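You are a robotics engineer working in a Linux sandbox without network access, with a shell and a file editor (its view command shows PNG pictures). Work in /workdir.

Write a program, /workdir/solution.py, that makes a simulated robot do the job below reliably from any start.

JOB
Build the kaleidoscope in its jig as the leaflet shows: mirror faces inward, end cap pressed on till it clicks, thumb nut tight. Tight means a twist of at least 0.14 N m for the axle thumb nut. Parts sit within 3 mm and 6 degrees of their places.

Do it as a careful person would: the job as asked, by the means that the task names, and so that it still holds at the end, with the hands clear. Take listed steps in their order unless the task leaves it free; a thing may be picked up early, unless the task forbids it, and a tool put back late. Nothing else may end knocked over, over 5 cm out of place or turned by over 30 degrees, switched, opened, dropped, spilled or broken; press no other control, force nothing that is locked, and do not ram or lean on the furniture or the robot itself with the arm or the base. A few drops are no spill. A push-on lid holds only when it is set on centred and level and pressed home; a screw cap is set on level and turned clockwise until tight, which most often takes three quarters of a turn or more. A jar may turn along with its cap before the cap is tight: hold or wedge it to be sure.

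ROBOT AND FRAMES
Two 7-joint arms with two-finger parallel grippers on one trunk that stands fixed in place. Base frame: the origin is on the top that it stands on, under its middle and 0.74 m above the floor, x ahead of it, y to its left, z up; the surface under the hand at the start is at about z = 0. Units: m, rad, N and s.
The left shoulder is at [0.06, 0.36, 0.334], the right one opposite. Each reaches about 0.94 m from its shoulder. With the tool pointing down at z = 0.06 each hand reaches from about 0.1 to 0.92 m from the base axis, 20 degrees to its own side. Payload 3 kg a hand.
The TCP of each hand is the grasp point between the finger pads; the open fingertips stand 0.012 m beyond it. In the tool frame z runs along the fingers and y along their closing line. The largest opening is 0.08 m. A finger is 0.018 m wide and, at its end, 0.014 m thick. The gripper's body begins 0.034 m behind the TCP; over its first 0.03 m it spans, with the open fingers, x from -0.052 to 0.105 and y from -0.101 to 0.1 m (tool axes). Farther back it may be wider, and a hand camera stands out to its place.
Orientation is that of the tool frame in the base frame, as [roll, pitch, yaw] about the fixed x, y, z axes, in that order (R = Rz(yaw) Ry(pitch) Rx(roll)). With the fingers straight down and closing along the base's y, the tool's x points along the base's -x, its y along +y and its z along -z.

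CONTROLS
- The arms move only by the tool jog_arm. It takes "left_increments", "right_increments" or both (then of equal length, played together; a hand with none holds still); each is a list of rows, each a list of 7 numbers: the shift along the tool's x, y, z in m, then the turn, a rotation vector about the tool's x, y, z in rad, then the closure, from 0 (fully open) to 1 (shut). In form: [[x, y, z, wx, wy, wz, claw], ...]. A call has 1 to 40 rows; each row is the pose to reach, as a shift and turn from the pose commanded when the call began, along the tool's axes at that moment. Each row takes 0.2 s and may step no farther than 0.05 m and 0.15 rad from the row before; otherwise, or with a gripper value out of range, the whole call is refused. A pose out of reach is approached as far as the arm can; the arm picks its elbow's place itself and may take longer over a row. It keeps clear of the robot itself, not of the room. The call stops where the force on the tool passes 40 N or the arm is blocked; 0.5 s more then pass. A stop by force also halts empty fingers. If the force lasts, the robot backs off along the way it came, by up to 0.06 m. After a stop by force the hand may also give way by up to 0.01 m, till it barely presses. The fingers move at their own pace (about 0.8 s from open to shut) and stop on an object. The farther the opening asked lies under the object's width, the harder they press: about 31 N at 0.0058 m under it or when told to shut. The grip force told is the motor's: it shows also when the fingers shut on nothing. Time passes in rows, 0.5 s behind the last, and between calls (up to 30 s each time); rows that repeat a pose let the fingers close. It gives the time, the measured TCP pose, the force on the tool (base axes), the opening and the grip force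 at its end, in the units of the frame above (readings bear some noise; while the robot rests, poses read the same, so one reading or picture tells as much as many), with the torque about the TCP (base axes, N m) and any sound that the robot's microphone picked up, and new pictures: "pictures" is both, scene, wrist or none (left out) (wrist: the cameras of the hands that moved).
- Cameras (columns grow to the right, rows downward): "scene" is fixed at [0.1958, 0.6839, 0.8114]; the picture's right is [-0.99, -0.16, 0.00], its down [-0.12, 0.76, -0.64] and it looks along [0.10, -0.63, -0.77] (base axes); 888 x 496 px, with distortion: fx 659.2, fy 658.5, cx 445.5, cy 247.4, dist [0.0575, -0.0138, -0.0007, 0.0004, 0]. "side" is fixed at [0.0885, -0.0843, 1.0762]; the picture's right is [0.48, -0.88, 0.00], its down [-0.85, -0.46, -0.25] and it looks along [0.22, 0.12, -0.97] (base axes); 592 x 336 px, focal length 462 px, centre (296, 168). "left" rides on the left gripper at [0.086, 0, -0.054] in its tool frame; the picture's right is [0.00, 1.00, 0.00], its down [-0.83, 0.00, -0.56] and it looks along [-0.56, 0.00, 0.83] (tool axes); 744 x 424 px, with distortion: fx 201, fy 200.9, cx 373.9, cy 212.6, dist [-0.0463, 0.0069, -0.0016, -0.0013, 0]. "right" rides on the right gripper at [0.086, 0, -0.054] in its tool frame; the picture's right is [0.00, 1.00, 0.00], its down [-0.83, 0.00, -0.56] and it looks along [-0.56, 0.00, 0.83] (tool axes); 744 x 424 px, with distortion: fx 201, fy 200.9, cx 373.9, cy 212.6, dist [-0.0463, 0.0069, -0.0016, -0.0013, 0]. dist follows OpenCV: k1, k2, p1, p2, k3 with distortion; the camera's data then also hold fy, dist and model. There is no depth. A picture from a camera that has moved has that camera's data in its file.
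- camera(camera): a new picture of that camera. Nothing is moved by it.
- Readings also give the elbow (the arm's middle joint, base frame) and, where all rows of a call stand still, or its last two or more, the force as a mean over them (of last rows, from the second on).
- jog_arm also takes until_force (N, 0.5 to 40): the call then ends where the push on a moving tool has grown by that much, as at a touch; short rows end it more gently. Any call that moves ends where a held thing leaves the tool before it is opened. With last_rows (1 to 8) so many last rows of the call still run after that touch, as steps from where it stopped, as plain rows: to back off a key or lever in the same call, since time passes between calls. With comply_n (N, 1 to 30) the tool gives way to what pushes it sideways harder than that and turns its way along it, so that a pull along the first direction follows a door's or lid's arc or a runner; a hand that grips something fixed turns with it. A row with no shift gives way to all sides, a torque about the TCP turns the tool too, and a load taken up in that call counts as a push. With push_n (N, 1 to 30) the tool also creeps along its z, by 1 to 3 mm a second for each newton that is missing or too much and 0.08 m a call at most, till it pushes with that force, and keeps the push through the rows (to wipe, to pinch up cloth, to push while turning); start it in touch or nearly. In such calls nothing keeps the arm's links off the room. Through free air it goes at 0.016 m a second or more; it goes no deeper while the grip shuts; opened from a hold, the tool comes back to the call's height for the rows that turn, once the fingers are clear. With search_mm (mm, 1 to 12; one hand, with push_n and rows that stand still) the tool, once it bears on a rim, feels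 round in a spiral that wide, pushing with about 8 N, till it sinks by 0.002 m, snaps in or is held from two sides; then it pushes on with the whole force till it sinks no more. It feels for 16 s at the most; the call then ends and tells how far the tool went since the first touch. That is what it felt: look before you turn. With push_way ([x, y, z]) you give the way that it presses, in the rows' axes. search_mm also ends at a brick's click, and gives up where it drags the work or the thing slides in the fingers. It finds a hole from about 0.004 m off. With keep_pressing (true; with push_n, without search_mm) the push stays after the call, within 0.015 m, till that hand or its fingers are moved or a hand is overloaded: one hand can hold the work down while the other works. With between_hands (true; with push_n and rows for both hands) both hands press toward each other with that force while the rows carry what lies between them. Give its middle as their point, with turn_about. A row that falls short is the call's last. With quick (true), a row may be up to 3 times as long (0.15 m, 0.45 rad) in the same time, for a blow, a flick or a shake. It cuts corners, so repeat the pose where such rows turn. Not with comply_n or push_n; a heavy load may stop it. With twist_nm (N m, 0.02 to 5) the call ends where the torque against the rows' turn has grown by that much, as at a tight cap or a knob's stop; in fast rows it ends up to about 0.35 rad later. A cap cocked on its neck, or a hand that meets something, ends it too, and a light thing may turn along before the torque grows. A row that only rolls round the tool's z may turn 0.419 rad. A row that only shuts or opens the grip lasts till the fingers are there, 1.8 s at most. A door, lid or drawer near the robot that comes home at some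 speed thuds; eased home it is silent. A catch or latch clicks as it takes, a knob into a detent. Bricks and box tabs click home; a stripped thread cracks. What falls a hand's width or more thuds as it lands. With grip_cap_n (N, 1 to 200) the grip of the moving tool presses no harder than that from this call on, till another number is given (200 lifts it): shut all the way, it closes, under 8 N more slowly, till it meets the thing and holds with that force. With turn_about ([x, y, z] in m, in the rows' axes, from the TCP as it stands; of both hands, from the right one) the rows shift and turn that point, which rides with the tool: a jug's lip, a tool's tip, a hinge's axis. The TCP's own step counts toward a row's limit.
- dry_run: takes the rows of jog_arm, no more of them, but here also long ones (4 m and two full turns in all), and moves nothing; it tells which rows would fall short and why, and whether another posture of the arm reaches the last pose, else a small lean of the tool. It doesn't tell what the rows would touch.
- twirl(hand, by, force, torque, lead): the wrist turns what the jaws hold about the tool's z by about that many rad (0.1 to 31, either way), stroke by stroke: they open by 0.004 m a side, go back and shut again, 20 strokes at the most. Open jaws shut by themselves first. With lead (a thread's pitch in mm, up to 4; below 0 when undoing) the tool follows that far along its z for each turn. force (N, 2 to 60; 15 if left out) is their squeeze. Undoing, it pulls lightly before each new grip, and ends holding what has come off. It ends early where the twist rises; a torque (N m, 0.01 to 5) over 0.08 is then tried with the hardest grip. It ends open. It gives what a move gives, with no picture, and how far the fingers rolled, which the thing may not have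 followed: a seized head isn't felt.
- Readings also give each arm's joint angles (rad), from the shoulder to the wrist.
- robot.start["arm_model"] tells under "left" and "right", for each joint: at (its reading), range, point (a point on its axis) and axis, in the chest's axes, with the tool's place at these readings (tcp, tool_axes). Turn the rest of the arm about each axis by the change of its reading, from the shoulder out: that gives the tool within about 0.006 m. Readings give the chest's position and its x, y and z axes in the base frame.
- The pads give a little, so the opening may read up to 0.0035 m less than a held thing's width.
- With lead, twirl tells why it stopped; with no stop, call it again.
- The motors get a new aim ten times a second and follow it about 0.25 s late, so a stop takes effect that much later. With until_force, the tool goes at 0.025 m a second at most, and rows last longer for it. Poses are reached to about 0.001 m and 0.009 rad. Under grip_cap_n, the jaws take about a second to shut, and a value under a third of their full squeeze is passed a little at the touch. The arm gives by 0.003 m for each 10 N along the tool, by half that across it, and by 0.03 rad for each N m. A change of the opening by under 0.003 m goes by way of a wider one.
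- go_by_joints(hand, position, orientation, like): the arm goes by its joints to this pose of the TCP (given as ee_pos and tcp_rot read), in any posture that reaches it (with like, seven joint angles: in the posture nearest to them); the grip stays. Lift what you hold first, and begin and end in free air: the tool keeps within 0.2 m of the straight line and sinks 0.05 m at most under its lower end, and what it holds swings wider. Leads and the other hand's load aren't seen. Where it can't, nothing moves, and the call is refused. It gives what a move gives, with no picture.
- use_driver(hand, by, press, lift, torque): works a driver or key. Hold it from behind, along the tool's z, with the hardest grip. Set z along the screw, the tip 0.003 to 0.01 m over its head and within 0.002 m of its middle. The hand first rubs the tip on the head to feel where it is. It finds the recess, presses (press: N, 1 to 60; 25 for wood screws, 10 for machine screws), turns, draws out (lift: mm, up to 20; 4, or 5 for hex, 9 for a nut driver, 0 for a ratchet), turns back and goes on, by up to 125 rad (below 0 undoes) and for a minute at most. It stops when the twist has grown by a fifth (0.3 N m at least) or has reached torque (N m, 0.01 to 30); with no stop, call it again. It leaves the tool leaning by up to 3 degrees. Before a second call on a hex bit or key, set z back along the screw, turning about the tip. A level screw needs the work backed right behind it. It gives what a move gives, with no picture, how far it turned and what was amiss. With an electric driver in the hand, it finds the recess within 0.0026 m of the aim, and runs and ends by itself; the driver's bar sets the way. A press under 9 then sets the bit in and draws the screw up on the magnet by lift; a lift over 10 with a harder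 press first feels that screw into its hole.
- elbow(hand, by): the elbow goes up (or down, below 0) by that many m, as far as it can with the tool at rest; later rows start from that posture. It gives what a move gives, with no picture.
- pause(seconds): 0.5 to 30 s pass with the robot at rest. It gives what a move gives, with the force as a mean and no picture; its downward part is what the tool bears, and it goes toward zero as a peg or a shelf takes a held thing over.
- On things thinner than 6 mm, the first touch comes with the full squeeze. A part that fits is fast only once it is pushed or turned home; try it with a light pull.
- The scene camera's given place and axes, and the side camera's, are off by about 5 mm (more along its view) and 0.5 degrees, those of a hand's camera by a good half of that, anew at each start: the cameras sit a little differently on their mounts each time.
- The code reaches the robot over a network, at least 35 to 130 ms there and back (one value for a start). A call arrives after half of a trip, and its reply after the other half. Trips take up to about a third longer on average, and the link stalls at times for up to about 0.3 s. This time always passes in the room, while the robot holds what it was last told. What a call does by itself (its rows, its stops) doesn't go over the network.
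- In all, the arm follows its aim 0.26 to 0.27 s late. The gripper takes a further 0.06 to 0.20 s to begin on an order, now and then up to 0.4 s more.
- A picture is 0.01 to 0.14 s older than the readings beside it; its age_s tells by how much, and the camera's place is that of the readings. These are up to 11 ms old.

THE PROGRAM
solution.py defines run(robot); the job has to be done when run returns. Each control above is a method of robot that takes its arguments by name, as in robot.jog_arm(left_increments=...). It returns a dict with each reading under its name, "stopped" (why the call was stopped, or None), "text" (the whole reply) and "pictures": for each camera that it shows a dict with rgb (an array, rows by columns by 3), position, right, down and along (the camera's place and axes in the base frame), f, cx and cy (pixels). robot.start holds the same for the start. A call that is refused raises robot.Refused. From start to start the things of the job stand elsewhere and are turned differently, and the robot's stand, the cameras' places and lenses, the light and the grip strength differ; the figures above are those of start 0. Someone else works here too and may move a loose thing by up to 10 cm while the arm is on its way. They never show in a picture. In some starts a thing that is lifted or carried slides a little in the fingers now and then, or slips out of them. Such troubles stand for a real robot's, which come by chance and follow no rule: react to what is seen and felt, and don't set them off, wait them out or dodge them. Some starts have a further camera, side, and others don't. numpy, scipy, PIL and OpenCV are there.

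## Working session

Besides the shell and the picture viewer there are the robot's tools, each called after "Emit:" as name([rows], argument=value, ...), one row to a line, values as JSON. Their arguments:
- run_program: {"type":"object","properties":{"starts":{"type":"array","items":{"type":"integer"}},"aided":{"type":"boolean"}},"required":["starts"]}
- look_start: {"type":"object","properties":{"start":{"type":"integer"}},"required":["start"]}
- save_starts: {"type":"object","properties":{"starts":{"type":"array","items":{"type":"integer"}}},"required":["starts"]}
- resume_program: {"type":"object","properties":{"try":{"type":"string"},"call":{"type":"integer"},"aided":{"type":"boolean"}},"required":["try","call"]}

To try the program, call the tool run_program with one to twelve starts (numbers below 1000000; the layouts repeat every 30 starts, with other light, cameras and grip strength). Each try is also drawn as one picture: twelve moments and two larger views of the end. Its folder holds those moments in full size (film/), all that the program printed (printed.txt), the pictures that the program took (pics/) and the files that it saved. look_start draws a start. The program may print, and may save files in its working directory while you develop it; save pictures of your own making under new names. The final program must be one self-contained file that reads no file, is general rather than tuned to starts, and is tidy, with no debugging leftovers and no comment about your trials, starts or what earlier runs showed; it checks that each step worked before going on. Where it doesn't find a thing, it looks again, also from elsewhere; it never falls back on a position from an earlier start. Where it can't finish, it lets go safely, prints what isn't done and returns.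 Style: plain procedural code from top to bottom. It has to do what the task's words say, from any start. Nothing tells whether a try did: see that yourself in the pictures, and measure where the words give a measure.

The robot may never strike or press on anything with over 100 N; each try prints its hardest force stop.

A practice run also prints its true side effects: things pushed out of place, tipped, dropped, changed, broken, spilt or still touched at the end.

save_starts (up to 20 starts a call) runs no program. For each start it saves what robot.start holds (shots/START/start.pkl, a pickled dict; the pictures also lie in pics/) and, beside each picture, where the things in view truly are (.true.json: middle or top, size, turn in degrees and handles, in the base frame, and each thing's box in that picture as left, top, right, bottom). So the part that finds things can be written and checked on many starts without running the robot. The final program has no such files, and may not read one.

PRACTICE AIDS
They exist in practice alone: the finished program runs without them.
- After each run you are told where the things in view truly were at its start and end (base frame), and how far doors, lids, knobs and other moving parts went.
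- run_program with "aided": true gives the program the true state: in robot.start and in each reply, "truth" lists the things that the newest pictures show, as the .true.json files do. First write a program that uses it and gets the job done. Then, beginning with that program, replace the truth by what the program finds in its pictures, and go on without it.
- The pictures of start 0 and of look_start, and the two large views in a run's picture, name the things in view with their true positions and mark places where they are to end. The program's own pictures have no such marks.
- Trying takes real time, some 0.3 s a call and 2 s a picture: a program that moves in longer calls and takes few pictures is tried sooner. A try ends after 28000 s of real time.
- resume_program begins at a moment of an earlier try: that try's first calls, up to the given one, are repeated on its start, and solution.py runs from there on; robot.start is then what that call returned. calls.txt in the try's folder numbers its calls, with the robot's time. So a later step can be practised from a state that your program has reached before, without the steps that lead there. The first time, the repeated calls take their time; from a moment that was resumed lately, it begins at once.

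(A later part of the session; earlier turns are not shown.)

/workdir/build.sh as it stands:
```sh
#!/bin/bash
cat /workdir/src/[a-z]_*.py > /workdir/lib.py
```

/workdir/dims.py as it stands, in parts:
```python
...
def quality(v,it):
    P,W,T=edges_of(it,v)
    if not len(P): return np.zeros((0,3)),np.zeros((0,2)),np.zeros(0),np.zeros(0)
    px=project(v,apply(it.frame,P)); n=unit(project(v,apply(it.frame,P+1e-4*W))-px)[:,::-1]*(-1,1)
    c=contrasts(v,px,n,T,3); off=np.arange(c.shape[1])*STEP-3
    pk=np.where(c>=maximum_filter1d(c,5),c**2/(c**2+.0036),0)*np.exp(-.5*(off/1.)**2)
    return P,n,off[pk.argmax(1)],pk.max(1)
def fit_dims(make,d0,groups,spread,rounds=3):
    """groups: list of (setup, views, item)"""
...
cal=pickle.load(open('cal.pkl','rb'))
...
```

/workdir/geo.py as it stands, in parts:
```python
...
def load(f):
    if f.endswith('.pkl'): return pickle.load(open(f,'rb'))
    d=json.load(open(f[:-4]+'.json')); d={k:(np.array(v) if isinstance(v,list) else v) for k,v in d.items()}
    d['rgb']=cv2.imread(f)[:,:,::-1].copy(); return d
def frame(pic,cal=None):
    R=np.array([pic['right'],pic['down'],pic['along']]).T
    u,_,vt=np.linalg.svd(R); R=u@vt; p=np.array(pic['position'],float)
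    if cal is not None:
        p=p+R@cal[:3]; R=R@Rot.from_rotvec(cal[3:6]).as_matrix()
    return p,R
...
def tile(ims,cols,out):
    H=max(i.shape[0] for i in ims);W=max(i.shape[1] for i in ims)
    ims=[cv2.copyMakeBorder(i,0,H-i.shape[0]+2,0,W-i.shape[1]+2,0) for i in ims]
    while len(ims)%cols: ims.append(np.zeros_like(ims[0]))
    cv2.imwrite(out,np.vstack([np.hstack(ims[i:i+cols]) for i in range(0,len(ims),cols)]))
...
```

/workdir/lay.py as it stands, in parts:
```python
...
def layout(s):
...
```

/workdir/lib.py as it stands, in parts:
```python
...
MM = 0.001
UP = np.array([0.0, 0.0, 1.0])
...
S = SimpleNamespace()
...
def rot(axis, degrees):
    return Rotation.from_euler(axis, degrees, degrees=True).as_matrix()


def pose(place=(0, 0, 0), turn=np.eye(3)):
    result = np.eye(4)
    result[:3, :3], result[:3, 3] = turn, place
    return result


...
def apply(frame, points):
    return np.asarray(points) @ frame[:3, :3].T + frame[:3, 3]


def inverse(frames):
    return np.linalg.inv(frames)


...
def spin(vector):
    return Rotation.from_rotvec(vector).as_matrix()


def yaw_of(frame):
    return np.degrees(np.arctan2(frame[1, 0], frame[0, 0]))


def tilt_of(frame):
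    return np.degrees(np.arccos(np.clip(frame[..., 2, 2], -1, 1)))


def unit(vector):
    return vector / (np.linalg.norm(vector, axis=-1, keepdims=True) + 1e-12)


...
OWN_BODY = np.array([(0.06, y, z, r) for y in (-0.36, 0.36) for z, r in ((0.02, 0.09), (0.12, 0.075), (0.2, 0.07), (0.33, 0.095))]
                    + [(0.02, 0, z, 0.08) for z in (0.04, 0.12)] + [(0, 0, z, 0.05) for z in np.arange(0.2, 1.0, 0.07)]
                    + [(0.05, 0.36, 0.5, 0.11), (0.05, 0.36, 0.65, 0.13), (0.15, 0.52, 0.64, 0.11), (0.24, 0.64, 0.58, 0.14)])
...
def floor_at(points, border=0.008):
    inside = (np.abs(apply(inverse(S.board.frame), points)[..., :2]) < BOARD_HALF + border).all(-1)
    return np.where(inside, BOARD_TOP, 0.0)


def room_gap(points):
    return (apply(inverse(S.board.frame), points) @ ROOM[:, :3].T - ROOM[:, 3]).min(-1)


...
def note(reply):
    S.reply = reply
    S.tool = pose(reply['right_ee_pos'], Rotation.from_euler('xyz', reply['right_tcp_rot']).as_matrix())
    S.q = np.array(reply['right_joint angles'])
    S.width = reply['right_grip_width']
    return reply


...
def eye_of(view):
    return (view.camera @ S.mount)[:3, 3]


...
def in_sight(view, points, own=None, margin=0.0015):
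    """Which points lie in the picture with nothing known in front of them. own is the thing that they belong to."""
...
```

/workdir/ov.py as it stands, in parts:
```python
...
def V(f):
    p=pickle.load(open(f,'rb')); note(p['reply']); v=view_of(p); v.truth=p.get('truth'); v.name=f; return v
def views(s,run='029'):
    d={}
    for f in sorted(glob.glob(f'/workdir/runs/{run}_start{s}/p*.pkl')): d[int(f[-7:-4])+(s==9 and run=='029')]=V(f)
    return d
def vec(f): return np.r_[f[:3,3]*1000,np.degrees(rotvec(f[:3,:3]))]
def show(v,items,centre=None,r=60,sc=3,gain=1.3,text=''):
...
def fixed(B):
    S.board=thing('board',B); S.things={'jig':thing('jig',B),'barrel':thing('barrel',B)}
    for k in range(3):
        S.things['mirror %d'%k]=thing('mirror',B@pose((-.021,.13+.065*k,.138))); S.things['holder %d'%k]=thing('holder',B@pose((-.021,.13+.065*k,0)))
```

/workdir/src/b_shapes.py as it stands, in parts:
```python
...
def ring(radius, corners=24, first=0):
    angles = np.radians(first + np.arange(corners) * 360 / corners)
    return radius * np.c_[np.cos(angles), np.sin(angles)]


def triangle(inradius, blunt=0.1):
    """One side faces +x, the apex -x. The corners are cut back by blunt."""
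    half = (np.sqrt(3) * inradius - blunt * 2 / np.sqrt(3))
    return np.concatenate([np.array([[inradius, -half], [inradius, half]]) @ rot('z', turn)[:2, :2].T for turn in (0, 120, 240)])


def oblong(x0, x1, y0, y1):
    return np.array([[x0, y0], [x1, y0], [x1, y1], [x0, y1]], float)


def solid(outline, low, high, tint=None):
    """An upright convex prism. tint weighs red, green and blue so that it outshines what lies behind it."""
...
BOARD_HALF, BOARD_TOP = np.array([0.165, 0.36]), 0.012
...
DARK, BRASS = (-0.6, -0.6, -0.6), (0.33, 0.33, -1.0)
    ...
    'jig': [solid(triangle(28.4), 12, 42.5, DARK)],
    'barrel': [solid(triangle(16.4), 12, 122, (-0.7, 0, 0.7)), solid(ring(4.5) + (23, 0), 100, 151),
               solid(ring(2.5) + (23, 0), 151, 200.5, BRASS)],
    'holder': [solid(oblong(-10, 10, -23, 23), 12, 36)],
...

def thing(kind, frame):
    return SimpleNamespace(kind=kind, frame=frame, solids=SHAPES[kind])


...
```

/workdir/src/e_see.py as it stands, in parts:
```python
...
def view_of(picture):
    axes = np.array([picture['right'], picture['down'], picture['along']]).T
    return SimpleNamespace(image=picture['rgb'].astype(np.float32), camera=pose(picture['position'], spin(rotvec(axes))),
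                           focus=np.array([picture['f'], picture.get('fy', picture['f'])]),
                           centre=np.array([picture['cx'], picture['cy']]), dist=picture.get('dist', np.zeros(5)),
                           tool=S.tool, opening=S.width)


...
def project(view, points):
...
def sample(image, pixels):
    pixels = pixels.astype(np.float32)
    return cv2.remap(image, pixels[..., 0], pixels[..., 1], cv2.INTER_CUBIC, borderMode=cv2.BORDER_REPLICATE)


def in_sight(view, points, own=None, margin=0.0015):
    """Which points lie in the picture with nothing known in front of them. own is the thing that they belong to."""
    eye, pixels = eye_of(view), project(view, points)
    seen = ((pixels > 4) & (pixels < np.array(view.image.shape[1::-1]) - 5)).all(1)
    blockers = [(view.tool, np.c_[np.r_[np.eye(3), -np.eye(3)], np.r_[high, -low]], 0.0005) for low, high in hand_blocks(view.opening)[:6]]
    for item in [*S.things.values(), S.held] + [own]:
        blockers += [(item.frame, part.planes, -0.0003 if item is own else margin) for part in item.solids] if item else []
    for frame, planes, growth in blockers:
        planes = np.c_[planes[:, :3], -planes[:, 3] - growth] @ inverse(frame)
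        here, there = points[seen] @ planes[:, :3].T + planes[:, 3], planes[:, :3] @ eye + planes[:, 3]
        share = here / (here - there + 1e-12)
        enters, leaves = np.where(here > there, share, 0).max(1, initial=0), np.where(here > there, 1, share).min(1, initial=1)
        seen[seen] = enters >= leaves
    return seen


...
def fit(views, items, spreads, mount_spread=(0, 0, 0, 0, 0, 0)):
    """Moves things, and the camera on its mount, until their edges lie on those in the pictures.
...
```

View /workdir/v/a.png

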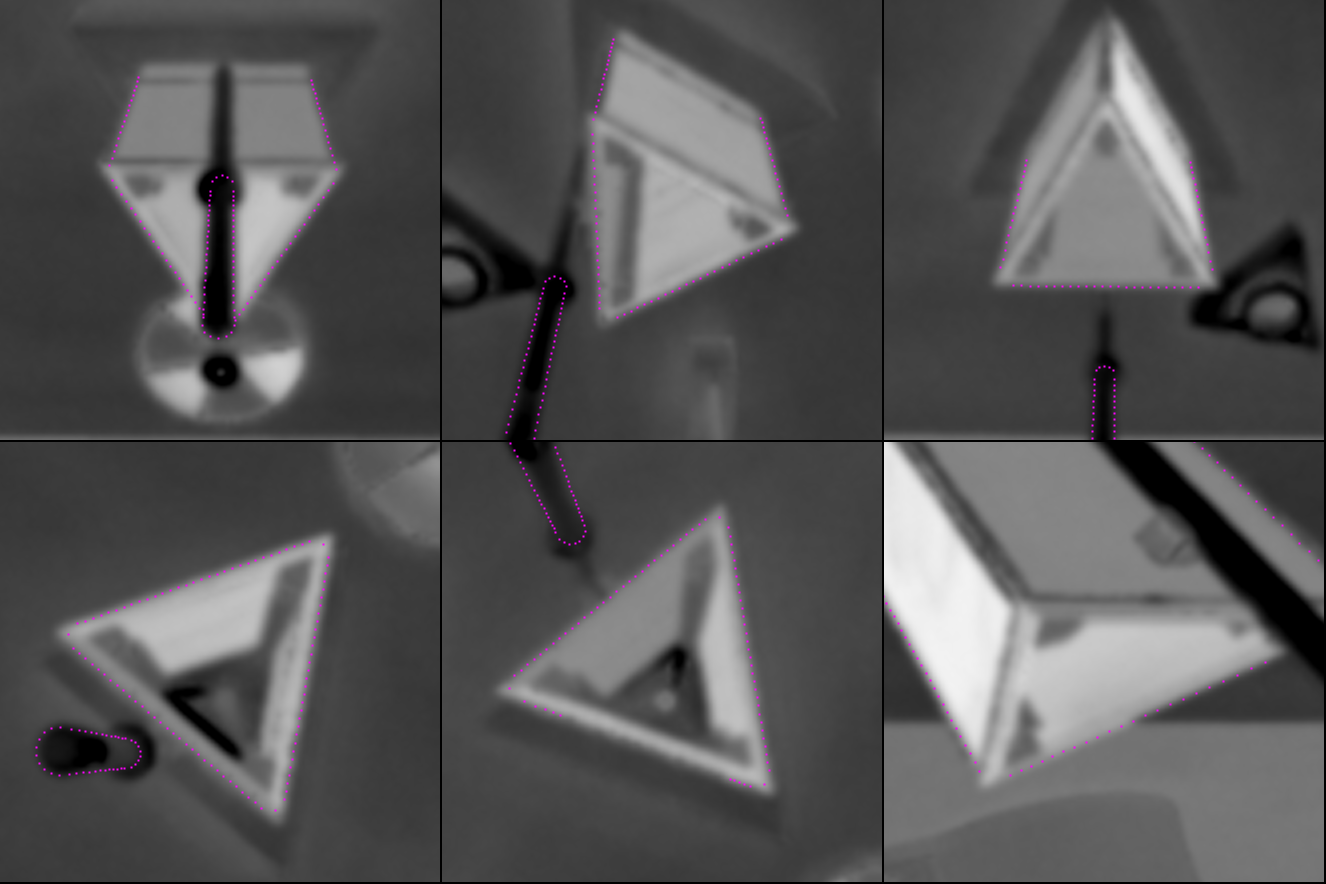

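```bash
cd /workdir && sed -i 's/solid(triangle(16.4), 12, 122, (-0.7, 0, 0.7))/solid(triangle(16.45, 2.6), 12, 122.5, (-0.7, 0, 0.7))/; s/solid(ring(2.5) + (23, 0), 151, 200.5, BRASS)/solid(ring(2.3) + (23, 0), 151, 200.5, BRASS)/' src/b_shapes.py && ./build.sh && cat >> dims.py <<'E'
import re
WORD={'cap':'cap','red wheel':'red','green wheel':'green','spacer':'spacer','nut':'nut'}
def truth_pose(v,kind,B):
    l=[t for t in v.truth if WORD[kind] in t['name']]
    if not l: return None
    t=l[0]; c=np.array(t['centre']); R=rot('z',t['yaw']+90); h={'cap':.012,'spacer':.005}.get(kind,.007)
    if kind=='cap': c=c+R@[.0083,0,0]
    if 5<t['tilt']<45:
        d=np.abs(c-B)[:2]-BOARD_HALF; k=d.argmax(); o=np.zeros(3); o[k]=np.sign((c-B)[k]); R=spin(np.cross(UP,o)*np.radians(t['tilt']))@R
    if t['tilt']>45: R=R@rot('y',90)
    return pose(c,R)@pose((0,0,-h))
def near_idx(s):
    out={}
    for l in open(f'/workdir/runs/029_start{s}/printed.txt'):
        m=re.match(r'(cap|red wheel|green wheel|spacer|nut) \[.*\] (\d+)',l)
        if m: out[m.group(1)]=int(m.group(2))+(s==9)
    return out
def pgrp(s,kind,far=()):
    vs=views(s); fixed(cal[s][1]); th=S.things; bd=S.board; i=near_idx(s).get(kind)
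    if i is None or i+1 not in vs: return None
    f=truth_pose(vs[i+1],kind,bd.frame[:3,3])
    if f is None: return None
    it=thing(kind,f); th[kind]=it; it.true=f
    def setup(): S.mount,_,S.balance=cal[s]; S.things=th; S.board=bd
    return setup,[vs[k] for k in (i,i+1,*far) if k in vs],it
ALL=(0,1,2,3,5,6,9,11,14,15,20,26)
E
cat > c6.py <<'E'
from dims import *
ims=[]
for kind,mk,d0,sp in (
 ('cap',lambda r,c,z,rr,zz:[solid(triangle(r,c),0,z,BRASS),solid(ring(rr),z,zz,BRASS)],(16.7,.5,18,13,24),(2,2,0,0,0,4)),
 ('red wheel',lambda r,z:[solid(ring(38),0,z-1),solid(ring(r),z-.2,z,(.8,-.2,-.6)),solid(ring(7.75),z,14)],(36,3.5),(2,2,0,0,0,0)),
 ('green wheel',lambda r,z:[solid(ring(38),0,z-1),solid(ring(r),z-.2,z,(-.8,.6,.2)),solid(ring(7.75),z,14)],(36,3.5),(2,2,0,0,0,0)),
 ('spacer',lambda r,z:[solid(ring(r),0,z,DARK)],(7,10),(2,2,0,0,0,0)),
 ('nut',lambda r,z:[solid(ring(r),0,z,BRASS)],(12.5,14),(2,2,0,0,0,0))):
    G=[g for g in (pgrp(s,kind) for s in ALL) if g and tilt_of(g[2].frame)<3 and g[2].frame[2,3]>.008]
    for setup,vs,it in G: it.frame[2,3]=.012
    print(kind); fit_dims(mk,d0,G,sp,3)
    for setup,vs,it in G: print(vec(inverse(it.true)@it.frame)[[0,1,5]].round(1),end='')
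    print()
    for setup,vs,it in G[:5]:
        setup(); ims.append(show(vs[1],[it],it.frame[:3,3]+(0,0,.008),r=(60 if 'wheel' in kind else 40 if kind=='cap' else 24),sc=(2 if 'wheel' in kind else 3 if kind=='cap' else 5)))
tile(ims,5,'v/a.png')
E
python c6.py
```

```text
cap
[16.67  0.29 17.56 12.95 24.02] 0.411 [0.05 0.13 0.14 0.05 0.12]
[16.66  0.2  17.34 12.94 23.98] 0.371 [0.05 0.13 0.14 0.05 0.12]
[16.66  0.16 17.23 12.94 23.93] 0.355 [0.05 0.13 0.14 0.05 0.12]
[-0.7 -0.5  0.1][-1.3 -0.1  0.4][-0.4 -0.8 -0.1][-0.7 -0.3  0.3][ 1.5 -0.7  0.1][0.7 0.9 0.3][ 0.1 -0.1  0.1][0.3 0.5 0.2][ 0.6 -1.8  0.2][ 2.   0.2 -0.3][ 0.1 -0.1  0.6][ 1.8 -0.5  0.9]
red wheel
[35.61  3.33] 0.483 [0.09 0.29]
[35.36  3.43] 0.438 [0.08 0.26]
[35.33  3.09] 0.424 [0.07 0.25]
[-1.6  0.3 -0. ][-0.4 -0.8  0. ][-0.3  1.3  0. ][-0.9  0.2 -0. ][-0.1  1.   0. ][-0.2 -0.6 -0. ][-0.2 -0.3 -0. ][-0.6 -1.1  0. ]
green wheel
[35.73  3.65] 0.451 [0.06 0.18]
[35.6   3.68] 0.417 [0.06 0.17]
[35.58  3.6 ] 0.403 [0.06 0.17]
[ 0.1 -0.9  0. ][-1.4  0.  -0. ][1.2 0.8 0. ][-0.9 -1.1  0. ][ 0.  -1.7  0. ][ 0.6 -1.1  0. ][ 1.4 -0.9  0. ][-1.2  0.6 -0. ][1.3 0.4 0. ][-0.3 -1.3  0. ]
spacer
[6.84 9.88] 0.267 [0.05 0.16]
[6.83 9.89] 0.132 [0.05 0.16]
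[6.82 9.91] 0.135 [0.05 0.16]
[0.6 0.4 0. ][0.  0.3 0. ][ 0.2 -0.3  0. ][ 1.4  0.1 -0. ][-0.2 -1.2  0. ][ 1.2 -0.7 -0. ][-0.1 -0.9  0. ][ 0.4 -0.1  0. ]
nut
[12.24 14.42] 0.342 [0.04 0.2 ]
[12.17 14.36] 0.298 [0.04 0.2 ]
[12.16 14.19] 0.322 [0.04 0.21]
[-0.9 -0.9 -0. ][ 0.8  0.2 -0. ][ 0.1  1.2 -0. ][-0.1  0.6  0. ][-0.1 -0.9  0. ][ 0.6  1.1 -0. ][ 1.  -1.3 -0. ][-0.1 -1.   0. ][-1.3 -0.6 -0. ][3. 2. 0.][-0.5  1.3  0. ]
```

View /workdir/v/a.png

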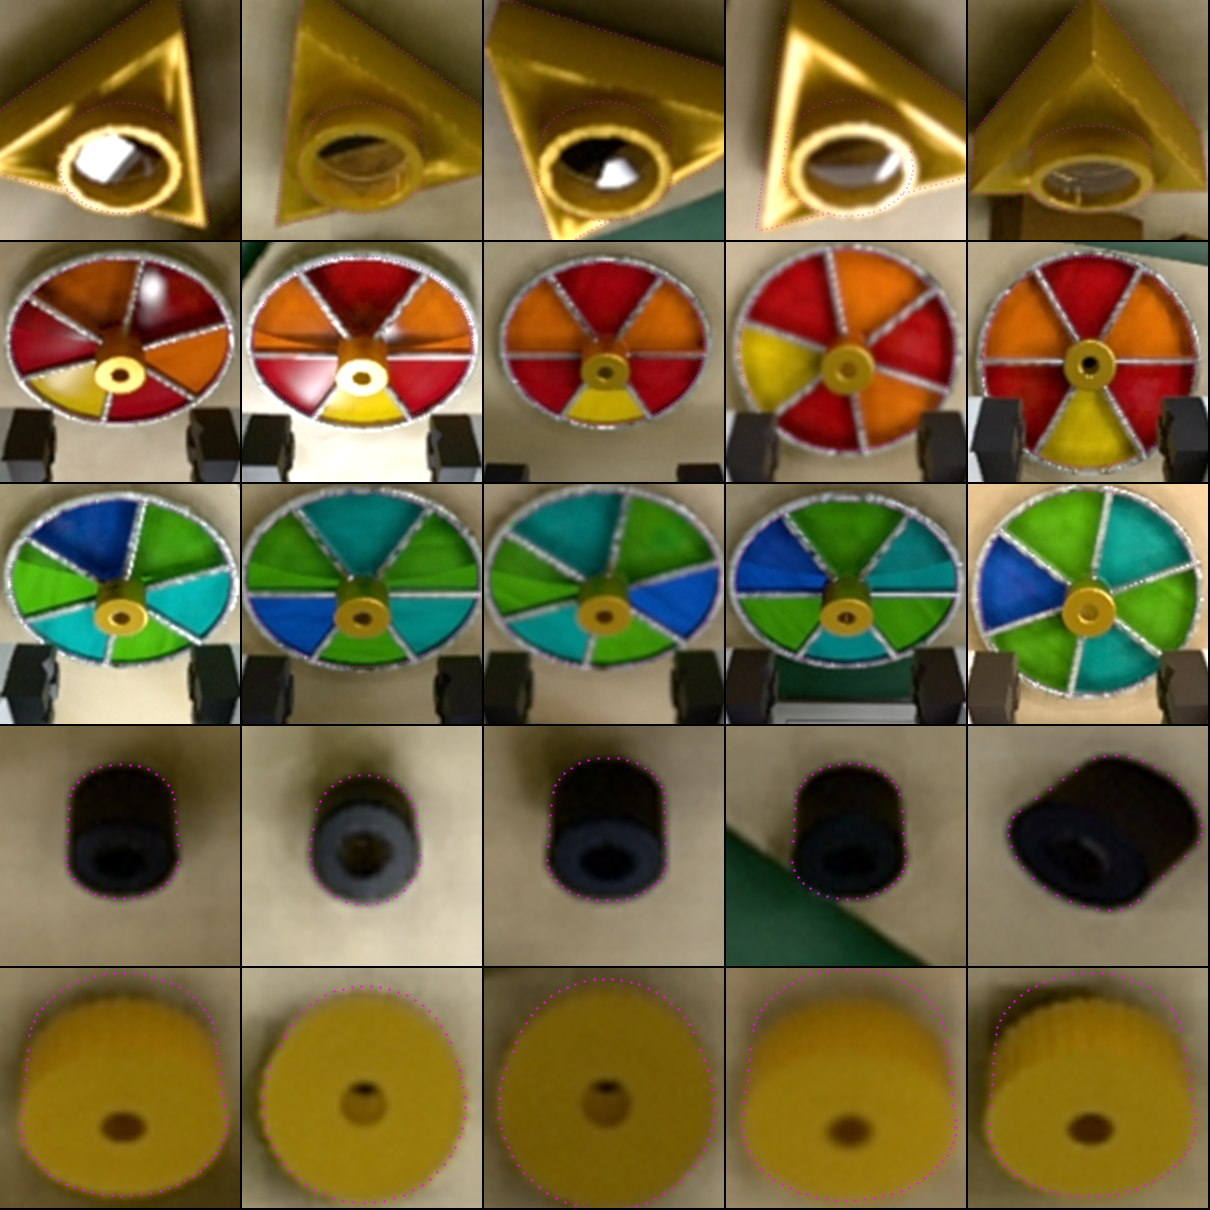

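```bash
cd /workdir && cat > c7.py <<'E'
from dims import *
G=[g for g in (pgrp(s,'nut') for s in ALL) if g and tilt_of(g[2].frame)<3 and g[2].frame[2,3]>.008]
for setup,vs,it in G: it.frame[2,3]=.012
fit_dims(lambda r,z0,z:[solid(ring(6),0,z0),solid(ring(r),z0,z,BRASS)],(12.3,4,14),G,(2,2,0,0,0,0),4)
ims=[]
s=15; vs=views(s); S.mount,B,S.balance=cal[s]; fixed(B); print(near_idx(s))
for i,v in vs.items():
    f=truth_pose(v,'nut',B[:3,3])
    if f is not None and len(ims)<10 and in_sight(v,f[None,:3,3]+(0,0,.005))[0] and np.linalg.norm(eye_of(v)-f[:3,3])<.42: ims.append(show(v,[],f[:3,3],r=20,sc=6,gain=2,text=str(i)))
print([t for t in vs[1].truth if 'nut' in t['name']])
for f in sorted(glob.glob('runs/02[5-8]_start0/p*.pkl'))[-12:]:
    v=V(f); S.mount=cal[0][0]; t=[t for t in v.truth if 'nut' in t['name']]
    if t and len(ims)<15: ims.append(show(v,[],np.array(t[0]['centre']),r=40,sc=3,text=f[5:]))
tile(ims,5,'v/a.png')
E
python c7.py
```

```text
[12.2   5.08 14.39] 0.338 [0.04 0.28 0.23]
[12.18  5.32 14.48] 0.259 [0.04 0.27 0.22]
[12.17  5.36 14.49] 0.254 [0.04 0.27 0.22]
[12.18  5.37 14.46] 0.258 [0.04 0.27 0.22]
{'cap': 12, 'spacer': 14, 'green wheel': 16}
[{'name': 'axle thumb nut', 'centre': [0.141, -0.435, 0.012], 'size': [0.025, 0.025, 0.014], 'yaw': -90.0, 'tilt': 90, 'foot_top_z': [-0.003, 0.027]}]
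```

View /workdir/v/a.png

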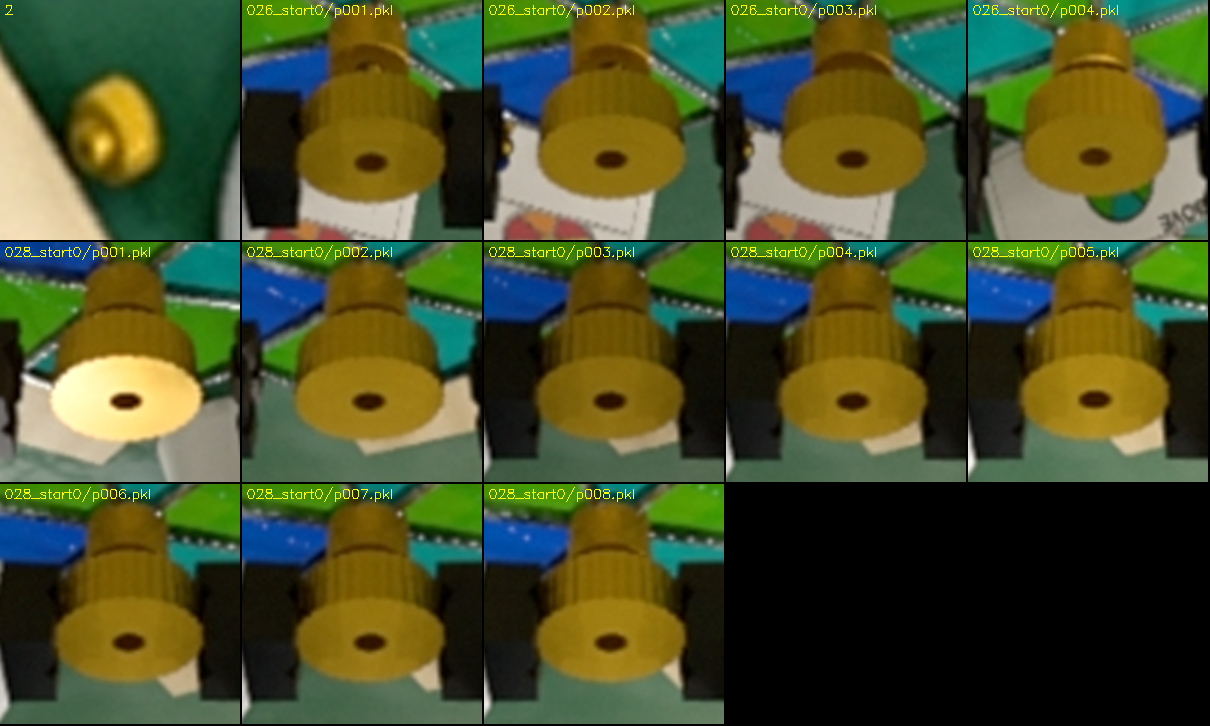

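```bash
cd /workdir && python - <<'E'
p='/workdir/src/b_shapes.py'; s=open(p).read()
a=s.index("WOOD = "); b=s.index("def thing(")
s=s[:a]+'''# Pictures are balanced so that the board has this colour.
WOOD = np.array([1.15, 1.03, 0.82])
DARK, BRASS, RED, GREEN = (-0.6, -0.6, -0.6), (0.37, 0.37, -1.0), (0.8, -0.3, -0.5), (-0.8, 0.6, 0.2)
HOLDERS = [(-20, y) for y in (130, 195, 260)]
SHAPES = {
    'board': [solid(oblong(-165, 165, -360, 360), 0, 11.3), solid(oblong(-165, 165, -360, 360), 11.8, 12, (1, 0, 0))],
    'jig': [solid(triangle(28.4), 12, 42.5, DARK)] + [solid(oblong(-10, 10, -23, 23) + place, 12, 36) for place in HOLDERS],
    'barrel': [solid(triangle(16.45, 2.6), 12, 122.5, (-0.7, 0, 0.7)), solid(ring(4.5, 6) + (23, 0), 100, 151),
               solid(ring(2.3) + (23, 0), 151, 200.5, BRASS)],
    'mirror': [solid(oblong(-1, 1, -16, 16), -122, 0, (-0.8, 0.1, -0.8))],
    'cap': [solid(triangle(16.7), 0, 17.3, BRASS), solid(ring(12.9), 17.3, 24, BRASS)],
    'red wheel': [solid(ring(38), 0, 2.6), solid(ring(35.4), 3.2, 3.4, RED), solid(ring(7.75), 3.4, 14)],
    'green wheel': [solid(ring(38), 0, 2.6), solid(ring(35.5), 3.2, 3.4, GREEN), solid(ring(7.75), 3.4, 14)],
    'spacer': [solid(ring(6.85), 0, 10, DARK)],
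    'nut': [solid(ring(6.5), 0, 5.2, BRASS), solid(ring(12.2), 5.2, 14.3, BRASS)],
}
# The loose parts, the easiest to find first: tint, radius and height, and the width and height at which the fingertips take them.
PARTS = {name: SimpleNamespace(tint=tint, radius=radius * MM, height=height * MM, width=width * MM, grip_at=grip_at * MM)
         for name, tint, radius, height, width, grip_at in (
             ('red wheel', RED, 38, 14, 15.5, 6), ('green wheel', GREEN, 38, 14, 15.5, 6), ('cap', BRASS, 26, 24, 26, 18.7),
             ('nut', BRASS, 12.3, 14, 25, 2.5), ('spacer', DARK, 7, 10, 14, 1.5))}


'''+s[b:]
open(p,'w').write(s)
p='/workdir/src/e_see.py'; s=open(p).read()
s=s.replace("""    for item in [*S.things.values(), S.held] + [own]:
        blockers += [(item.frame, part.planes, -0.0003 if item is own else margin) for part in item.solids] if item else []
""","""    for item in {id(item): item for item in (S.board, S.held, own, *S.things.values()) if item}.values():
        blockers += [(item.frame, part.planes, -0.0003 if item is own or item is S.board else 0.0015) for part in item.solids]
""").replace("own=None, margin=0.0015","own=None")
open(p,'w').write(s)
p='/workdir/ov.py'; s=open(p).read()
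s=s.replace("; S.things['holder %d'%k]=thing('holder',B@pose((-.021,.13+.065*k,0)))",""); open(p,'w').write(s)
E
cat > src/f_find.py <<'E'


# ---------------------------------------------------------------- finding things

CELL = 0.0025
FLAT, ON_SIDE, TILTED = np.array([1, 1, 0, 0, 0, 0]), np.array([0, 1, 1, 0, 0, 0]), np.array([1, 1, 0.7, 1.5, 1.5, 0])


def from_above(view, xs, ys, lift):
    """A grid of points a little over the table or the board, and the colour that the view shows at each."""
    points = np.stack(np.broadcast_arrays(xs[:, None], ys, 0.0), -1)
    points[..., 2] = floor_at(points, 0) + lift
    pixels = project(view, points.reshape(-1, 3)).reshape(len(xs), len(ys), 2)
    return points, sample(view.image, pixels) * S.balance


def find_board(views):
    """Lays the board's outline over the wood that the views show, and takes the colour balance from that wood."""
    xs, ys = np.arange(0.05, 0.7, 0.005), np.arange(-0.7, 0.7, 0.005)
    votes, seen_colours = 0, []
    for view in views:
        points, colours = from_above(view, xs, ys, 0)
        seen = in_sight(view, points.reshape(-1, 3)).reshape(points.shape[:2])
        red, green, blue = np.moveaxis(colours, -1, 0) + 1
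        votes = votes + seen * np.where((red > green) & (red < 1.3 * green) & (green > 1.08 * blue), 1.0, -1.0)
        seen_colours.append(np.where(seen[..., None], colours, np.nan))
    size = (2 * BOARD_HALF / 0.005).astype(int)
    inner, outer = [cv2.boxFilter(votes, -1, (int(size[1] + more), int(size[0] + more)), normalize=False, borderType=cv2.BORDER_CONSTANT)
                    for more in (0, 16)]
    row, column = np.unravel_index(np.argmax(2 * inner - outer), votes.shape)
    S.board.frame = pose((xs[row], ys[column], 0))
    wood = np.nanmedian(np.array(seen_colours)[:, (floor_at(points, -0.02) > 0) & (votes > 0)], axis=(0, 1))
    share, count = fit(views, [S.board], [(8, 8, 0, 0, 0, 1)], (1, 1, 3, 0.2, 0.2, 0.2))
    if share > 0.6 and count > 150 and np.isfinite(wood).all():
        S.balance = S.balance * WOOD / wood * wood.mean()
        return True
    return False


def blobs(name, view):
    """Places in a view that have about a part's colour and size, each with its score."""
    part, middle = PARTS[name], S.board.frame[:3, 3]
    points, colours = from_above(view, middle[0] + np.arange(-0.3, 0.3, CELL), middle[1] + np.arange(-0.53, 0.5, CELL), 0.007)
    tint = (colours @ part.tint / (colours.mean(-1) + 25)).astype(np.float32)
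    inside, nearby = [cv2.GaussianBlur(tint, (0, 0), share * part.radius / CELL) for share in (0.45, 0.3)]
    steps = np.round(ring(1.5 * part.radius + 0.005, 12) / CELL).astype(int)
    score = inside - np.sort([np.roll(nearby, step, (0, 1)) for step in steps], axis=0)[-4]
    peaks = (score > 0.08) & (score >= cv2.dilate(score, np.ones((7, 7))))
    points, score = points[peaks], score[peaks]
    eye = eye_of(view)
    ways = unit(points - eye)
    off_robot = (np.linalg.norm(np.cross(ways[:, None], OWN_BODY[:, :3] - eye), axis=-1) > 0.85 * OWN_BODY[:, 3]).all(1)
    keep = off_robot & (room_gap(points) > 0) & (ways[:, 2] < -0.4) & in_sight(view, points)
    return list(zip(score[keep], points[keep]))


def resting_poses(name, place):
    """The ways that a part may lie round a place, each a frame and the axes that it is unsure in."""
    part = PARTS[name]
    local = apply(inverse(S.board.frame), place)[:2]
    beyond = np.abs(local) - BOARD_HALF
    floors = [floor for floor, possible in ((BOARD_TOP, beyond.max() < 0.008), (0, beyond.max() > part.radius - 0.012)) if possible]
    poses = [(pose((*place[:2], floor), rot('z', yaw)), FLAT) for floor in floors for yaw in ((0, 40, 80) if name == 'cap' else (0,))]
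    if part.radius > 0.02 and -0.02 < beyond.max() < part.radius:
        outward = S.board.frame[:3, beyond.argmax()] * np.sign(local[beyond.argmax()])
        poses += [(pose((*place[:2], BOARD_TOP - 0.002), spin(0.28 * np.cross(UP, outward)) @ rot('z', yaw)), TILTED)
                  for yaw in ((0, 40, 80) if name == 'cap' else (0,))]
    if part.radius < 0.02:
        poses += [(pose((*place[:2], floor + part.radius), rot('z', yaw) @ rot('y', 90)) @ pose((0, 0, -part.height / 2)), ON_SIDE)
                  for floor in floors for yaw in range(0, 360 if name == 'nut' else 180, 45)]
    return poses


def spread_of(item, size):
    """How unsure a lying part's frame is, for a doubt of so many mm about its place."""
    turning = 0 if item.axes is ON_SIDE else 3 * (item.kind == 'cap')
    return size * (item.axes + (0, 0, 0, 3 * (item.axes is ON_SIDE), 0, turning))


def middle_of(item):
    return apply(item.frame, (0, 0, PARTS[item.kind].height / 2))


def best_pose(name, place, views, size):
    """The best fit of a part near a place, with the share of its edges that were found."""
    best = 0, None
    for frame, axes in resting_poses(name, place):
        item = thing(name, frame)
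        item.axes, item.views = axes, views
        share, count = fit(views, [item], [spread_of(item, size)])
        share = share * count / (count + 2) - 0.04 * (axes is not FLAT)
        if share > best[0]:
            best = share, item
    return best


def turn_to_marker(wheel, views):
    """Turns a wheel's frame so that its one yellow or blue pane lies at 120 degrees."""
    spots = np.concatenate([np.c_[ring(radius, 120), np.full(120, 0.0035)] for radius in (0.02, 0.025, 0.03)])
    turns = np.exp(1j * np.arctan2(spots[:, 1], spots[:, 0]))
    marker = spokes = 0
    for view in views:
        points = apply(wheel.frame, spots)
        red, green, blue = (sample(view.image, project(view, points)[None])[0] * S.balance).T + 5
        weight = in_sight(view, points, wheel) / np.linalg.norm(eye_of(view) - wheel.frame[:3, 3]) ** 2
        odd = (green - blue > 0.65 * (red - blue)) & (blue < 0.6 * red) if wheel.kind == 'red wheel' else blue > 1.35 * np.maximum(red, green)
        pale = np.minimum.reduce([red, green, blue]) / np.maximum.reduce([red, green, blue])
        marker, spokes = marker + (weight * odd) @ turns, spokes - (weight * (pale - pale.mean())) @ turns ** 6
    angle = np.angle(marker) + np.angle(spokes * np.exp(-6j * np.angle(marker))) / 6
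    wheel.frame = wheel.frame @ pose(turn=rot('z', np.degrees(angle) - 120))


def find(name, views):
    """Looks for a loose part all over the views. Tells whether it was found."""
    S.things.pop(name, None)
    tried, best = [], (0, None)
    for _, place in sorted([blob for view in views for blob in blobs(name, view)], key=lambda blob: -blob[0]):
        if len(tried) < 5 and best[0] < 0.8 and all(np.linalg.norm(place - other) > PARTS[name].radius for other in tried):
            tried.append(place)
            best = max(best, best_pose(name, place, views, 4), key=lambda found: found[0])
    S.dbg2 = best[0], len(tried)
    if best[0] < 0.6:
        return False
    S.things[name] = best[1]
    if 'wheel' in name:
        turn_to_marker(best[1], views)
    return True
E
./build.sh
cat > c8.py <<'E'
from dims import *
for s in range(0,40,1):
    st=pickle.load(open(f'shots/{s}/start.pkl','rb')); note(st); S.mount=np.eye(4); S.balance=np.ones(3); S.things={}; S.board=thing('board',pose((.35,0,0)))
    t=time.time(); ok=find_board([view_of(st['pictures']['right'])]); B,_=lay.layout(s)
    print(s,ok,(vec(S.board.frame)-np.r_[B*1000,0,0,0])[[0,1,5]].round(),end='; ')
print(time.time()-t)
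for s in ALL:
    vs=views(s); S.mount,B,S.balance=cal[s]; fixed(B); use=[vs[i] for i in (1,2,3,4) if i in vs]; out=''; t=time.time()
    for name in PARTS:
        ok=find(name,use); tp=[f for f in (truth_pose(v,name,B[:3,3]) for v in use) if f is not None][0]
        out+='\n    %-11s q%.2f n%d '%(name,*S.dbg2)
        if ok:
            it=S.things[name]; out+=str((1000*(middle_of(it)-apply(tp,(0,0,PARTS[name].height/2)))).round(1))+' tilt %.0f/%.0f yaw %.0f'%(tilt_of(it.frame),tilt_of(tp),yaw_of(inverse(tp)@it.frame))
    print(s,round(time.time()-t,1),out)
E
python c8.py
```

```text
0 True [ 3.  4. -0.]; 1 True [ 2. -2. -0.]; 2 True [-2. -3.  0.]; 3 True [-2. -3.  0.]; 4 True [-4. -2. -0.]; 5 True [-2.  3.  0.]; 6 True [ 0. -4.  0.]; 7 True [-3.  0.  0.]; 8 True [-2. -0.  0.]; 9 True [-2.  2.  0.]; 10 True [-2.  2.  0.]; 11 True [-1.  5. -0.]; 12 True [  3. -14.  -0.]; 13 True [-3. -3.  0.]; 14 True [-3.  2. -0.]; 15 True [-3.  0. -0.]; 16 True [-0.  3.  0.]; 17 True [1. 0. 0.]; 18 True [ 1. -2. -0.]; 19 False [ 3. -1. -0.]; 20 True [-3.  1.  0.]; 21 True [-1. -1. -0.]; 22 True [-1. -8.  0.]; 23 True [ 1. 19. -0.]; 24 True [ 3. -2.  0.]; 25 True [1. 2. 0.]; 26 True [-3.  3.  0.]; 27 False [378. 128.  -1.]; 28 True [ 3.  2. -0.]; 29 True [ 0.  2. -1.]; 30 True [3. 0. 0.]; 31 False [166.  -4.   0.]; 32 True [-3. -3.  0.]; 33 True [-3. -1. -0.]; 34 True [ 2. 16.  0.]; 35 True [-2. -2. -0.]; 36 True [-3. -2.  0.]; 37 True [ 2. -4. -0.]; 38 True [  1. -10.   0.]; 39 True [ 0. -3.  0.]; 0.09713506698608398
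0 5.1 
    red wheel   q0.61 n5 [-0.   0.5  0. ] tilt 0/0 yaw 0
    green wheel q0.15 n5 
    cap         q0.66 n5 [0.2 0.6 0. ] tilt 0/0 yaw -0
    nut         q0.48 n5 
    spacer      q0.94 n1 [-0.2  0.6  0. ] tilt 0/0 yaw -131
1 2.7 
    red wheel   q0.58 n5 
    green wheel q0.89 n1 [-0.5 -0.2  0. ] tilt 0/0 yaw 0
    cap         q0.72 n5 [ 1.  -0.6  0. ] tilt 0/0 yaw -119
    nut         q0.91 n1 [-0.2 -0.8  0. ] tilt 0/0 yaw -1
    spacer      q0.96 n1 [ 0.1 -0.5  0. ] tilt 0/0 yaw -76
2 3.2 
    red wheel   q0.51 n5 
    green wheel q0.94 n1 [ 0.4 -0.8  0. ] tilt 0/0 yaw 0
    cap         q0.68 n5 [-0.6  0.8  0. ] tilt 0/0 yaw 120
    nut         q0.86 n1 [ 0.2 -0.5  0. ] tilt 0/0 yaw 120
    spacer      q0.93 n1 [ 0.2 -0.4  0. ] tilt 0/0 yaw -122
3 5.5 
    red wheel   q0.47 n5 
    green wheel q0.71 n2 [ 0.3 -0.1  0. ] tilt 0/0 yaw -1
    cap         q0.69 n5 [ 0.6 -0.8  0. ] tilt 0/0 yaw -120
    nut         q0.72 n5 [ 0.4 -0.8  0. ] tilt 0/0 yaw 110
    spacer      q0.78 n5 [ 1.2 -1.2  0. ] tilt 0/0 yaw -164
5 2.6 
    red wheel   q0.60 n4 
    green wheel q0.87 n2 [ 0.1 -0.4  0.6] tilt 20/18 yaw -0
    cap         q0.66 n5 [ 0.9 -0.4  0. ] tilt 0/0 yaw 0
    nut         q0.95 n1 [ 1.1 -0.1  0. ] tilt 0/0 yaw -94
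    spacer      q0.95 n1 [ 1.1 -0.4  0. ] tilt 0/0 yaw 25
6 1.8 
    red wheel   q0.91 n1 [-0.6 -1.  -0.3] tilt 20/16 yaw -1
    green wheel q0.91 n1 [-0.  -0.3  0. ] tilt 0/0 yaw -0
    cap         q0.82 n1 [ 0.2 -0.9  0. ] tilt 0/0 yaw -120
    nut         q0.89 n1 [-0.3 -0.5  0. ] tilt 0/0 yaw -155
    spacer      q0.92 n1 [-0.1 -0.5  0. ] tilt 0/0 yaw -88
9 2.0 
    red wheel   q0.94 n1 [ 0.5 -0.1  0.5] tilt 16/14 yaw -0
    green wheel q0.70 n2 [ 0.3 -1.2  0. ] tilt 0/0 yaw -1
    cap         q0.79 n5 [ 0.8 -0.9  0. ] tilt 0/0 yaw -0
    nut         q0.93 n1 [ 0.3 -0.   0. ] tilt 0/0 yaw -81
    spacer      q0.86 n1 [0.7 0.1 1. ] tilt 90/90 yaw 0
11 5.7 
    red wheel   q0.92 n1 [-1.7  0.7 -0.7] tilt 19/16 yaw 1
    green wheel q0.92 n1 [-0.2  0.7  0. ] tilt 0/0 yaw -0
    cap         q0.65 n5 [0.1 1.4 0. ] tilt 0/0 yaw -0
    nut         q0.77 n5 [-0.7  1.1  0. ] tilt 0/0 yaw 128
    spacer      q0.95 n1 [0.1 1.3 0. ] tilt 0/0 yaw 59
14 2.7 
    red wheel   q0.70 n5 [-1.8 -2.5  0. ] tilt 0/0 yaw 0
    green wheel q0.90 n1 [-0.2 -1.5  0. ] tilt 0/0 yaw -0
    cap         q0.68 n5 [ 0.4 -1.7  0. ] tilt 0/0 yaw 0
    nut         q0.93 n1 [-0.8 -1.7  0. ] tilt 0/0 yaw -10
    spacer      q0.90 n1 [-0.5 -1.5  0. ] tilt 0/0 yaw 125
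15 2.7 
    red wheel   q0.56 n4 
    green wheel q0.82 n1 [-1.   1.4  0. ] tilt 0/0 yaw -1
    cap         q0.72 n5 [-0.6  1.5  0. ] tilt 0/0 yaw -120
    nut         q0.82 n1 [-5.6  0.8  0.3] tilt 90/90 yaw 0
    spacer      q0.94 n1 [-0.9  1.   0. ] tilt 0/0 yaw 78
20 2.5 
    red wheel   q0.57 n5 
    green wheel q0.95 n1 [-0.4  0.4  0. ] tilt 0/0 yaw 0
    cap         q0.84 n2 [-0.8 -0.6  0.8] tilt 3/0 yaw 1
    nut         q0.96 n1 [-0.6  0.7  0. ] tilt 0/0 yaw -113
    spacer      q0.96 n1 [-0.7  0.4  0. ] tilt 0/0 yaw -8
26 2.8 
    red wheel   q0.67 n5 [-0.5  0.1  0. ] tilt 0/0 yaw -1
    green wheel q0.81 n1 [-1.5  0.4  0. ] tilt 0/0 yaw 0
    cap         q0.76 n5 [-0.  -0.4  0. ] tilt 0/0 yaw 120
    nut         q0.83 n1 [-1.3  0.2  0. ] tilt 0/0 yaw -19
    spacer      q0.91 n1 [-0.8  0.1  0. ] tilt 0/0 yaw -137
```

```bash
cd /workdir && sed -i 's/solid(ring(12.9), 17.3, 24, BRASS)/solid(ring(12.9), 17.3, 24)/' src/b_shapes.py && ./build.sh && cat > c9.py <<'E'
from dims import *
ims=[]
for s,name in ((3,'red wheel'),(2,'red wheel'),(0,'green wheel'),(0,'nut')):
    vs=views(s); S.mount,B,S.balance=cal[s]; fixed(B); use=[vs[i] for i in (1,2,3,4) if i in vs]
    tp=[f for f in (truth_pose(v,name,B[:3,3]) for v in use) if f is not None][0]
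    it=thing(name,tp); print(fit(use,[it],[FLAT*2]))
    print([(round(a,2),(p-tp[:3,3]).round(3).tolist()) for a,p in sorted([b for v in use for b in blobs(name,v)],key=lambda b:-b[0])[:6]])
    for v in use:
        P,n,off,w=quality(v,it); print(len(P),off.mean().round(2) if len(P) else 0,w.mean().round(2) if len(P) else 0,end=' | ')
        ims.append(show(v,[it],it.frame[:3,3],r=30,sc=4))
    print()
tile(ims,4,'v/a.png')
E
python c9.py
```

```text
(np.float64(0.4580067577830672), 183)
[(np.float32(0.49), [0.0, -0.001, 0.007]), (np.float32(0.47), [0.003, -0.001, 0.007]), (np.float32(0.46), [0.0, 0.004, 0.007]), (np.float32(0.25), [0.208, 0.159, 0.007]), (np.float32(0.24), [0.208, 0.167, 0.007]), (np.float32(0.22), [0.208, 0.162, 0.007])]
41 -0.96 0.49 | 66 -1.17 0.42 | 59 -1.25 0.39 | 17 0.01 0.75 | 
(np.float64(0.5265520451508383), 181)
[(np.float32(0.54), [-0.001, -0.001, 0.007]), (np.float32(0.53), [-0.001, 0.002, 0.007]), (np.float32(0.49), [0.001, -0.001, 0.007]), (np.float32(0.43), [0.011, 0.004, 0.007]), (np.float32(0.2), [-0.014, 0.417, 0.007]), (np.float32(0.16), [0.246, -0.048, 0.007])]
41 -0.81 0.56 | 64 -0.82 0.53 | 55 -0.85 0.52 | 21 -0.51 0.7 | 
(np.float64(0.6362889305111998), 181)
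[(np.float32(0.3), [-0.138, -0.156, -0.004]), (np.float32(0.23), [-0.123, -0.161, -0.004]), (np.float32(0.23), [-0.121, -0.156, -0.004]), (np.float32(0.22), [-0.116, 0.576, -0.004]), (np.float32(0.17), [-0.141, 0.531, -0.004]), (np.float32(0.16), [-0.113, 0.479, -0.004])]
41 -0.67 0.61 | 60 -0.58 0.6 | 51 -0.57 0.62 | 29 -0.85 0.48 | 
(np.float64(0.7809713026755176), 41)
[(np.float32(0.51), [-0.025, -0.34, -0.005]), (np.float32(0.49), [0.02, -0.342, -0.005]), (np.float32(0.48), [-0.023, -0.34, -0.005]), (np.float32(0.47), [-0.005, -0.347, -0.005]), (np.float32(0.44), [-0.003, -0.33, -0.005]), (np.float32(0.44), [-0.025, -0.34, -0.005])]
16 -0.17 0.8 | 0 0 0 | 19 0.08 0.45 | 6 -0.17 0.83 | 
```

View /workdir/v/a.png

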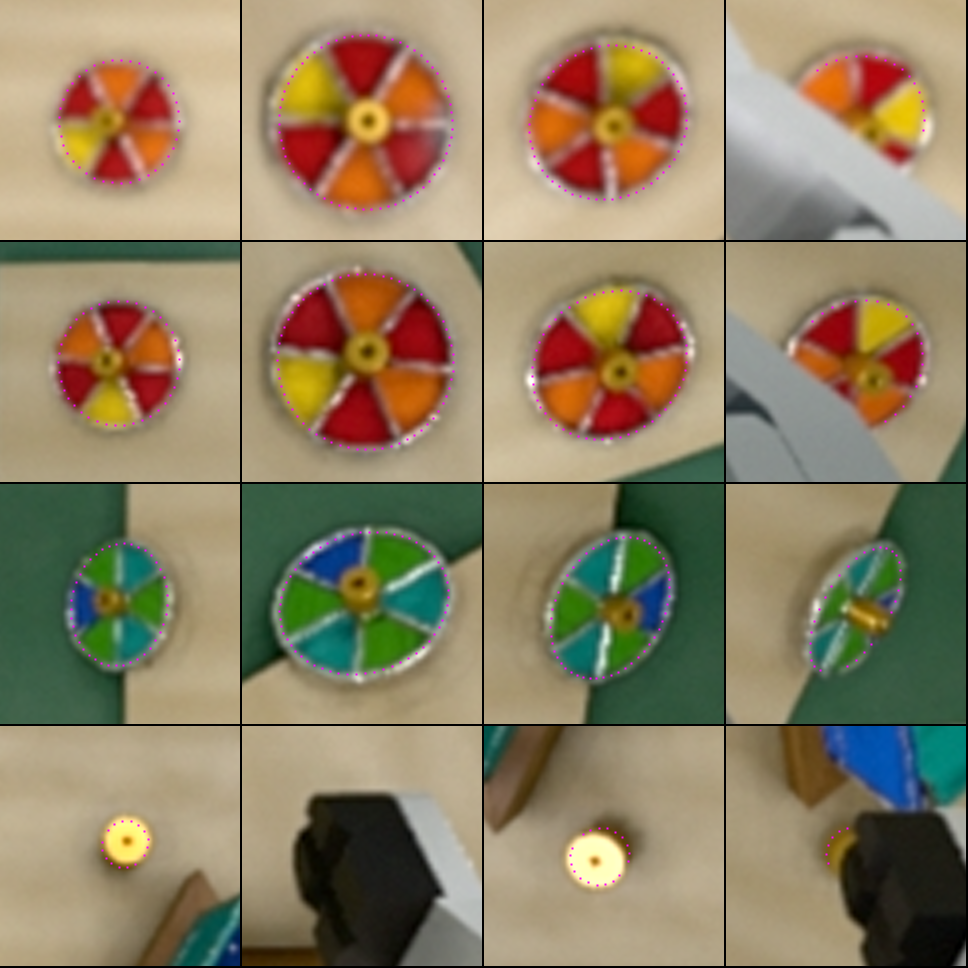

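```bash
cd /workdir && cat > c10.py <<'E'
from dims import *
for name in PARTS:
  for gam in (1,1.5,2.2):
    far=[];near=[]
    for s in (1,2,3,5,14,15,20,26):
        g=pgrp(s,name,(1,2,3,4))
        if not g or tilt_of(g[2].frame)>3 or g[2].frame[2,3]<.008: continue
        setup,vs,it=g; setup(); it.frame[2,3]=.012
        for k,v in enumerate(vs):
            v.image=(120*(v.image/120)**gam/gam).astype(np.float32)
            b=S.balance; S.balance=b**gam
            it.frame=it.true; it.frame[2,3]=.012; fit([v],[it],[np.array([2,2,0,0,0,4*(name=='cap')])]); P,n,off,w=quality(v,it); S.balance=b
            if len(P)>8: (near if k<2 else far).append((np.average(off,weights=w+1e-6),np.average(np.abs(off-np.average(off,weights=w+1e-6)),weights=w+1e-6),w.mean()))
    print(name,gam,'near',np.mean(near,0),np.std(near,0)[:1],'far',np.mean(far,0),np.std(far,0)[:1])
E
python c10.py
```

```text
red wheel 1 near [-0.1   0.32  0.65] [0.25] far [-0.41  0.35  0.6 ] [0.15]
red wheel 1.5 near [0.01 0.4  0.54] [0.18] far [-0.09  0.4   0.62] [0.19]
red wheel 2.2 near [-0.03  0.43  0.51] [0.16] far [-0.16  0.41  0.64] [0.15]
green wheel 1 near [0.07 0.38 0.61] [0.18] far [-0.08  0.23  0.72] [0.12]
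green wheel 1.5 near [0.16 0.43 0.49] [0.19] far [0.29 0.18 0.76] [0.17]
green wheel 2.2 near [0.09 0.45 0.5 ] [0.14] far [0.36 0.29 0.71] [0.18]
cap 1 near [-0.06  0.24  0.75] [0.13] far [-0.18  0.19  0.79] [0.14]
cap 1.5 near [-0.17  0.22  0.7 ] [0.11] far [-0.21  0.28  0.63] [0.14]
cap 2.2 near [-0.19  0.24  0.58] [0.15] far [-0.21  0.28  0.52] [0.13]
nut 1 near [-0.07  0.2   0.78] [0.13] far [-0.3   0.16  0.8 ] [0.12]
nut 1.5 near [0.13 0.22 0.73] [0.15] far [-0.25  0.27  0.67] [0.16]
nut 2.2 near [0.11 0.32 0.55] [0.15] far [-0.23  0.34  0.52] [0.14]
spacer 1 near [-0.06  0.1   0.98] [0.05] far [-0.27  0.1   0.95] [0.08]
spacer 1.5 near [0.11 0.12 0.97] [0.05] far [-0.1   0.1   0.98] [0.08]
spacer 2.2 near [0.27 0.1  0.9 ] [0.06] far [0.06 0.11 0.97] [0.09]
```

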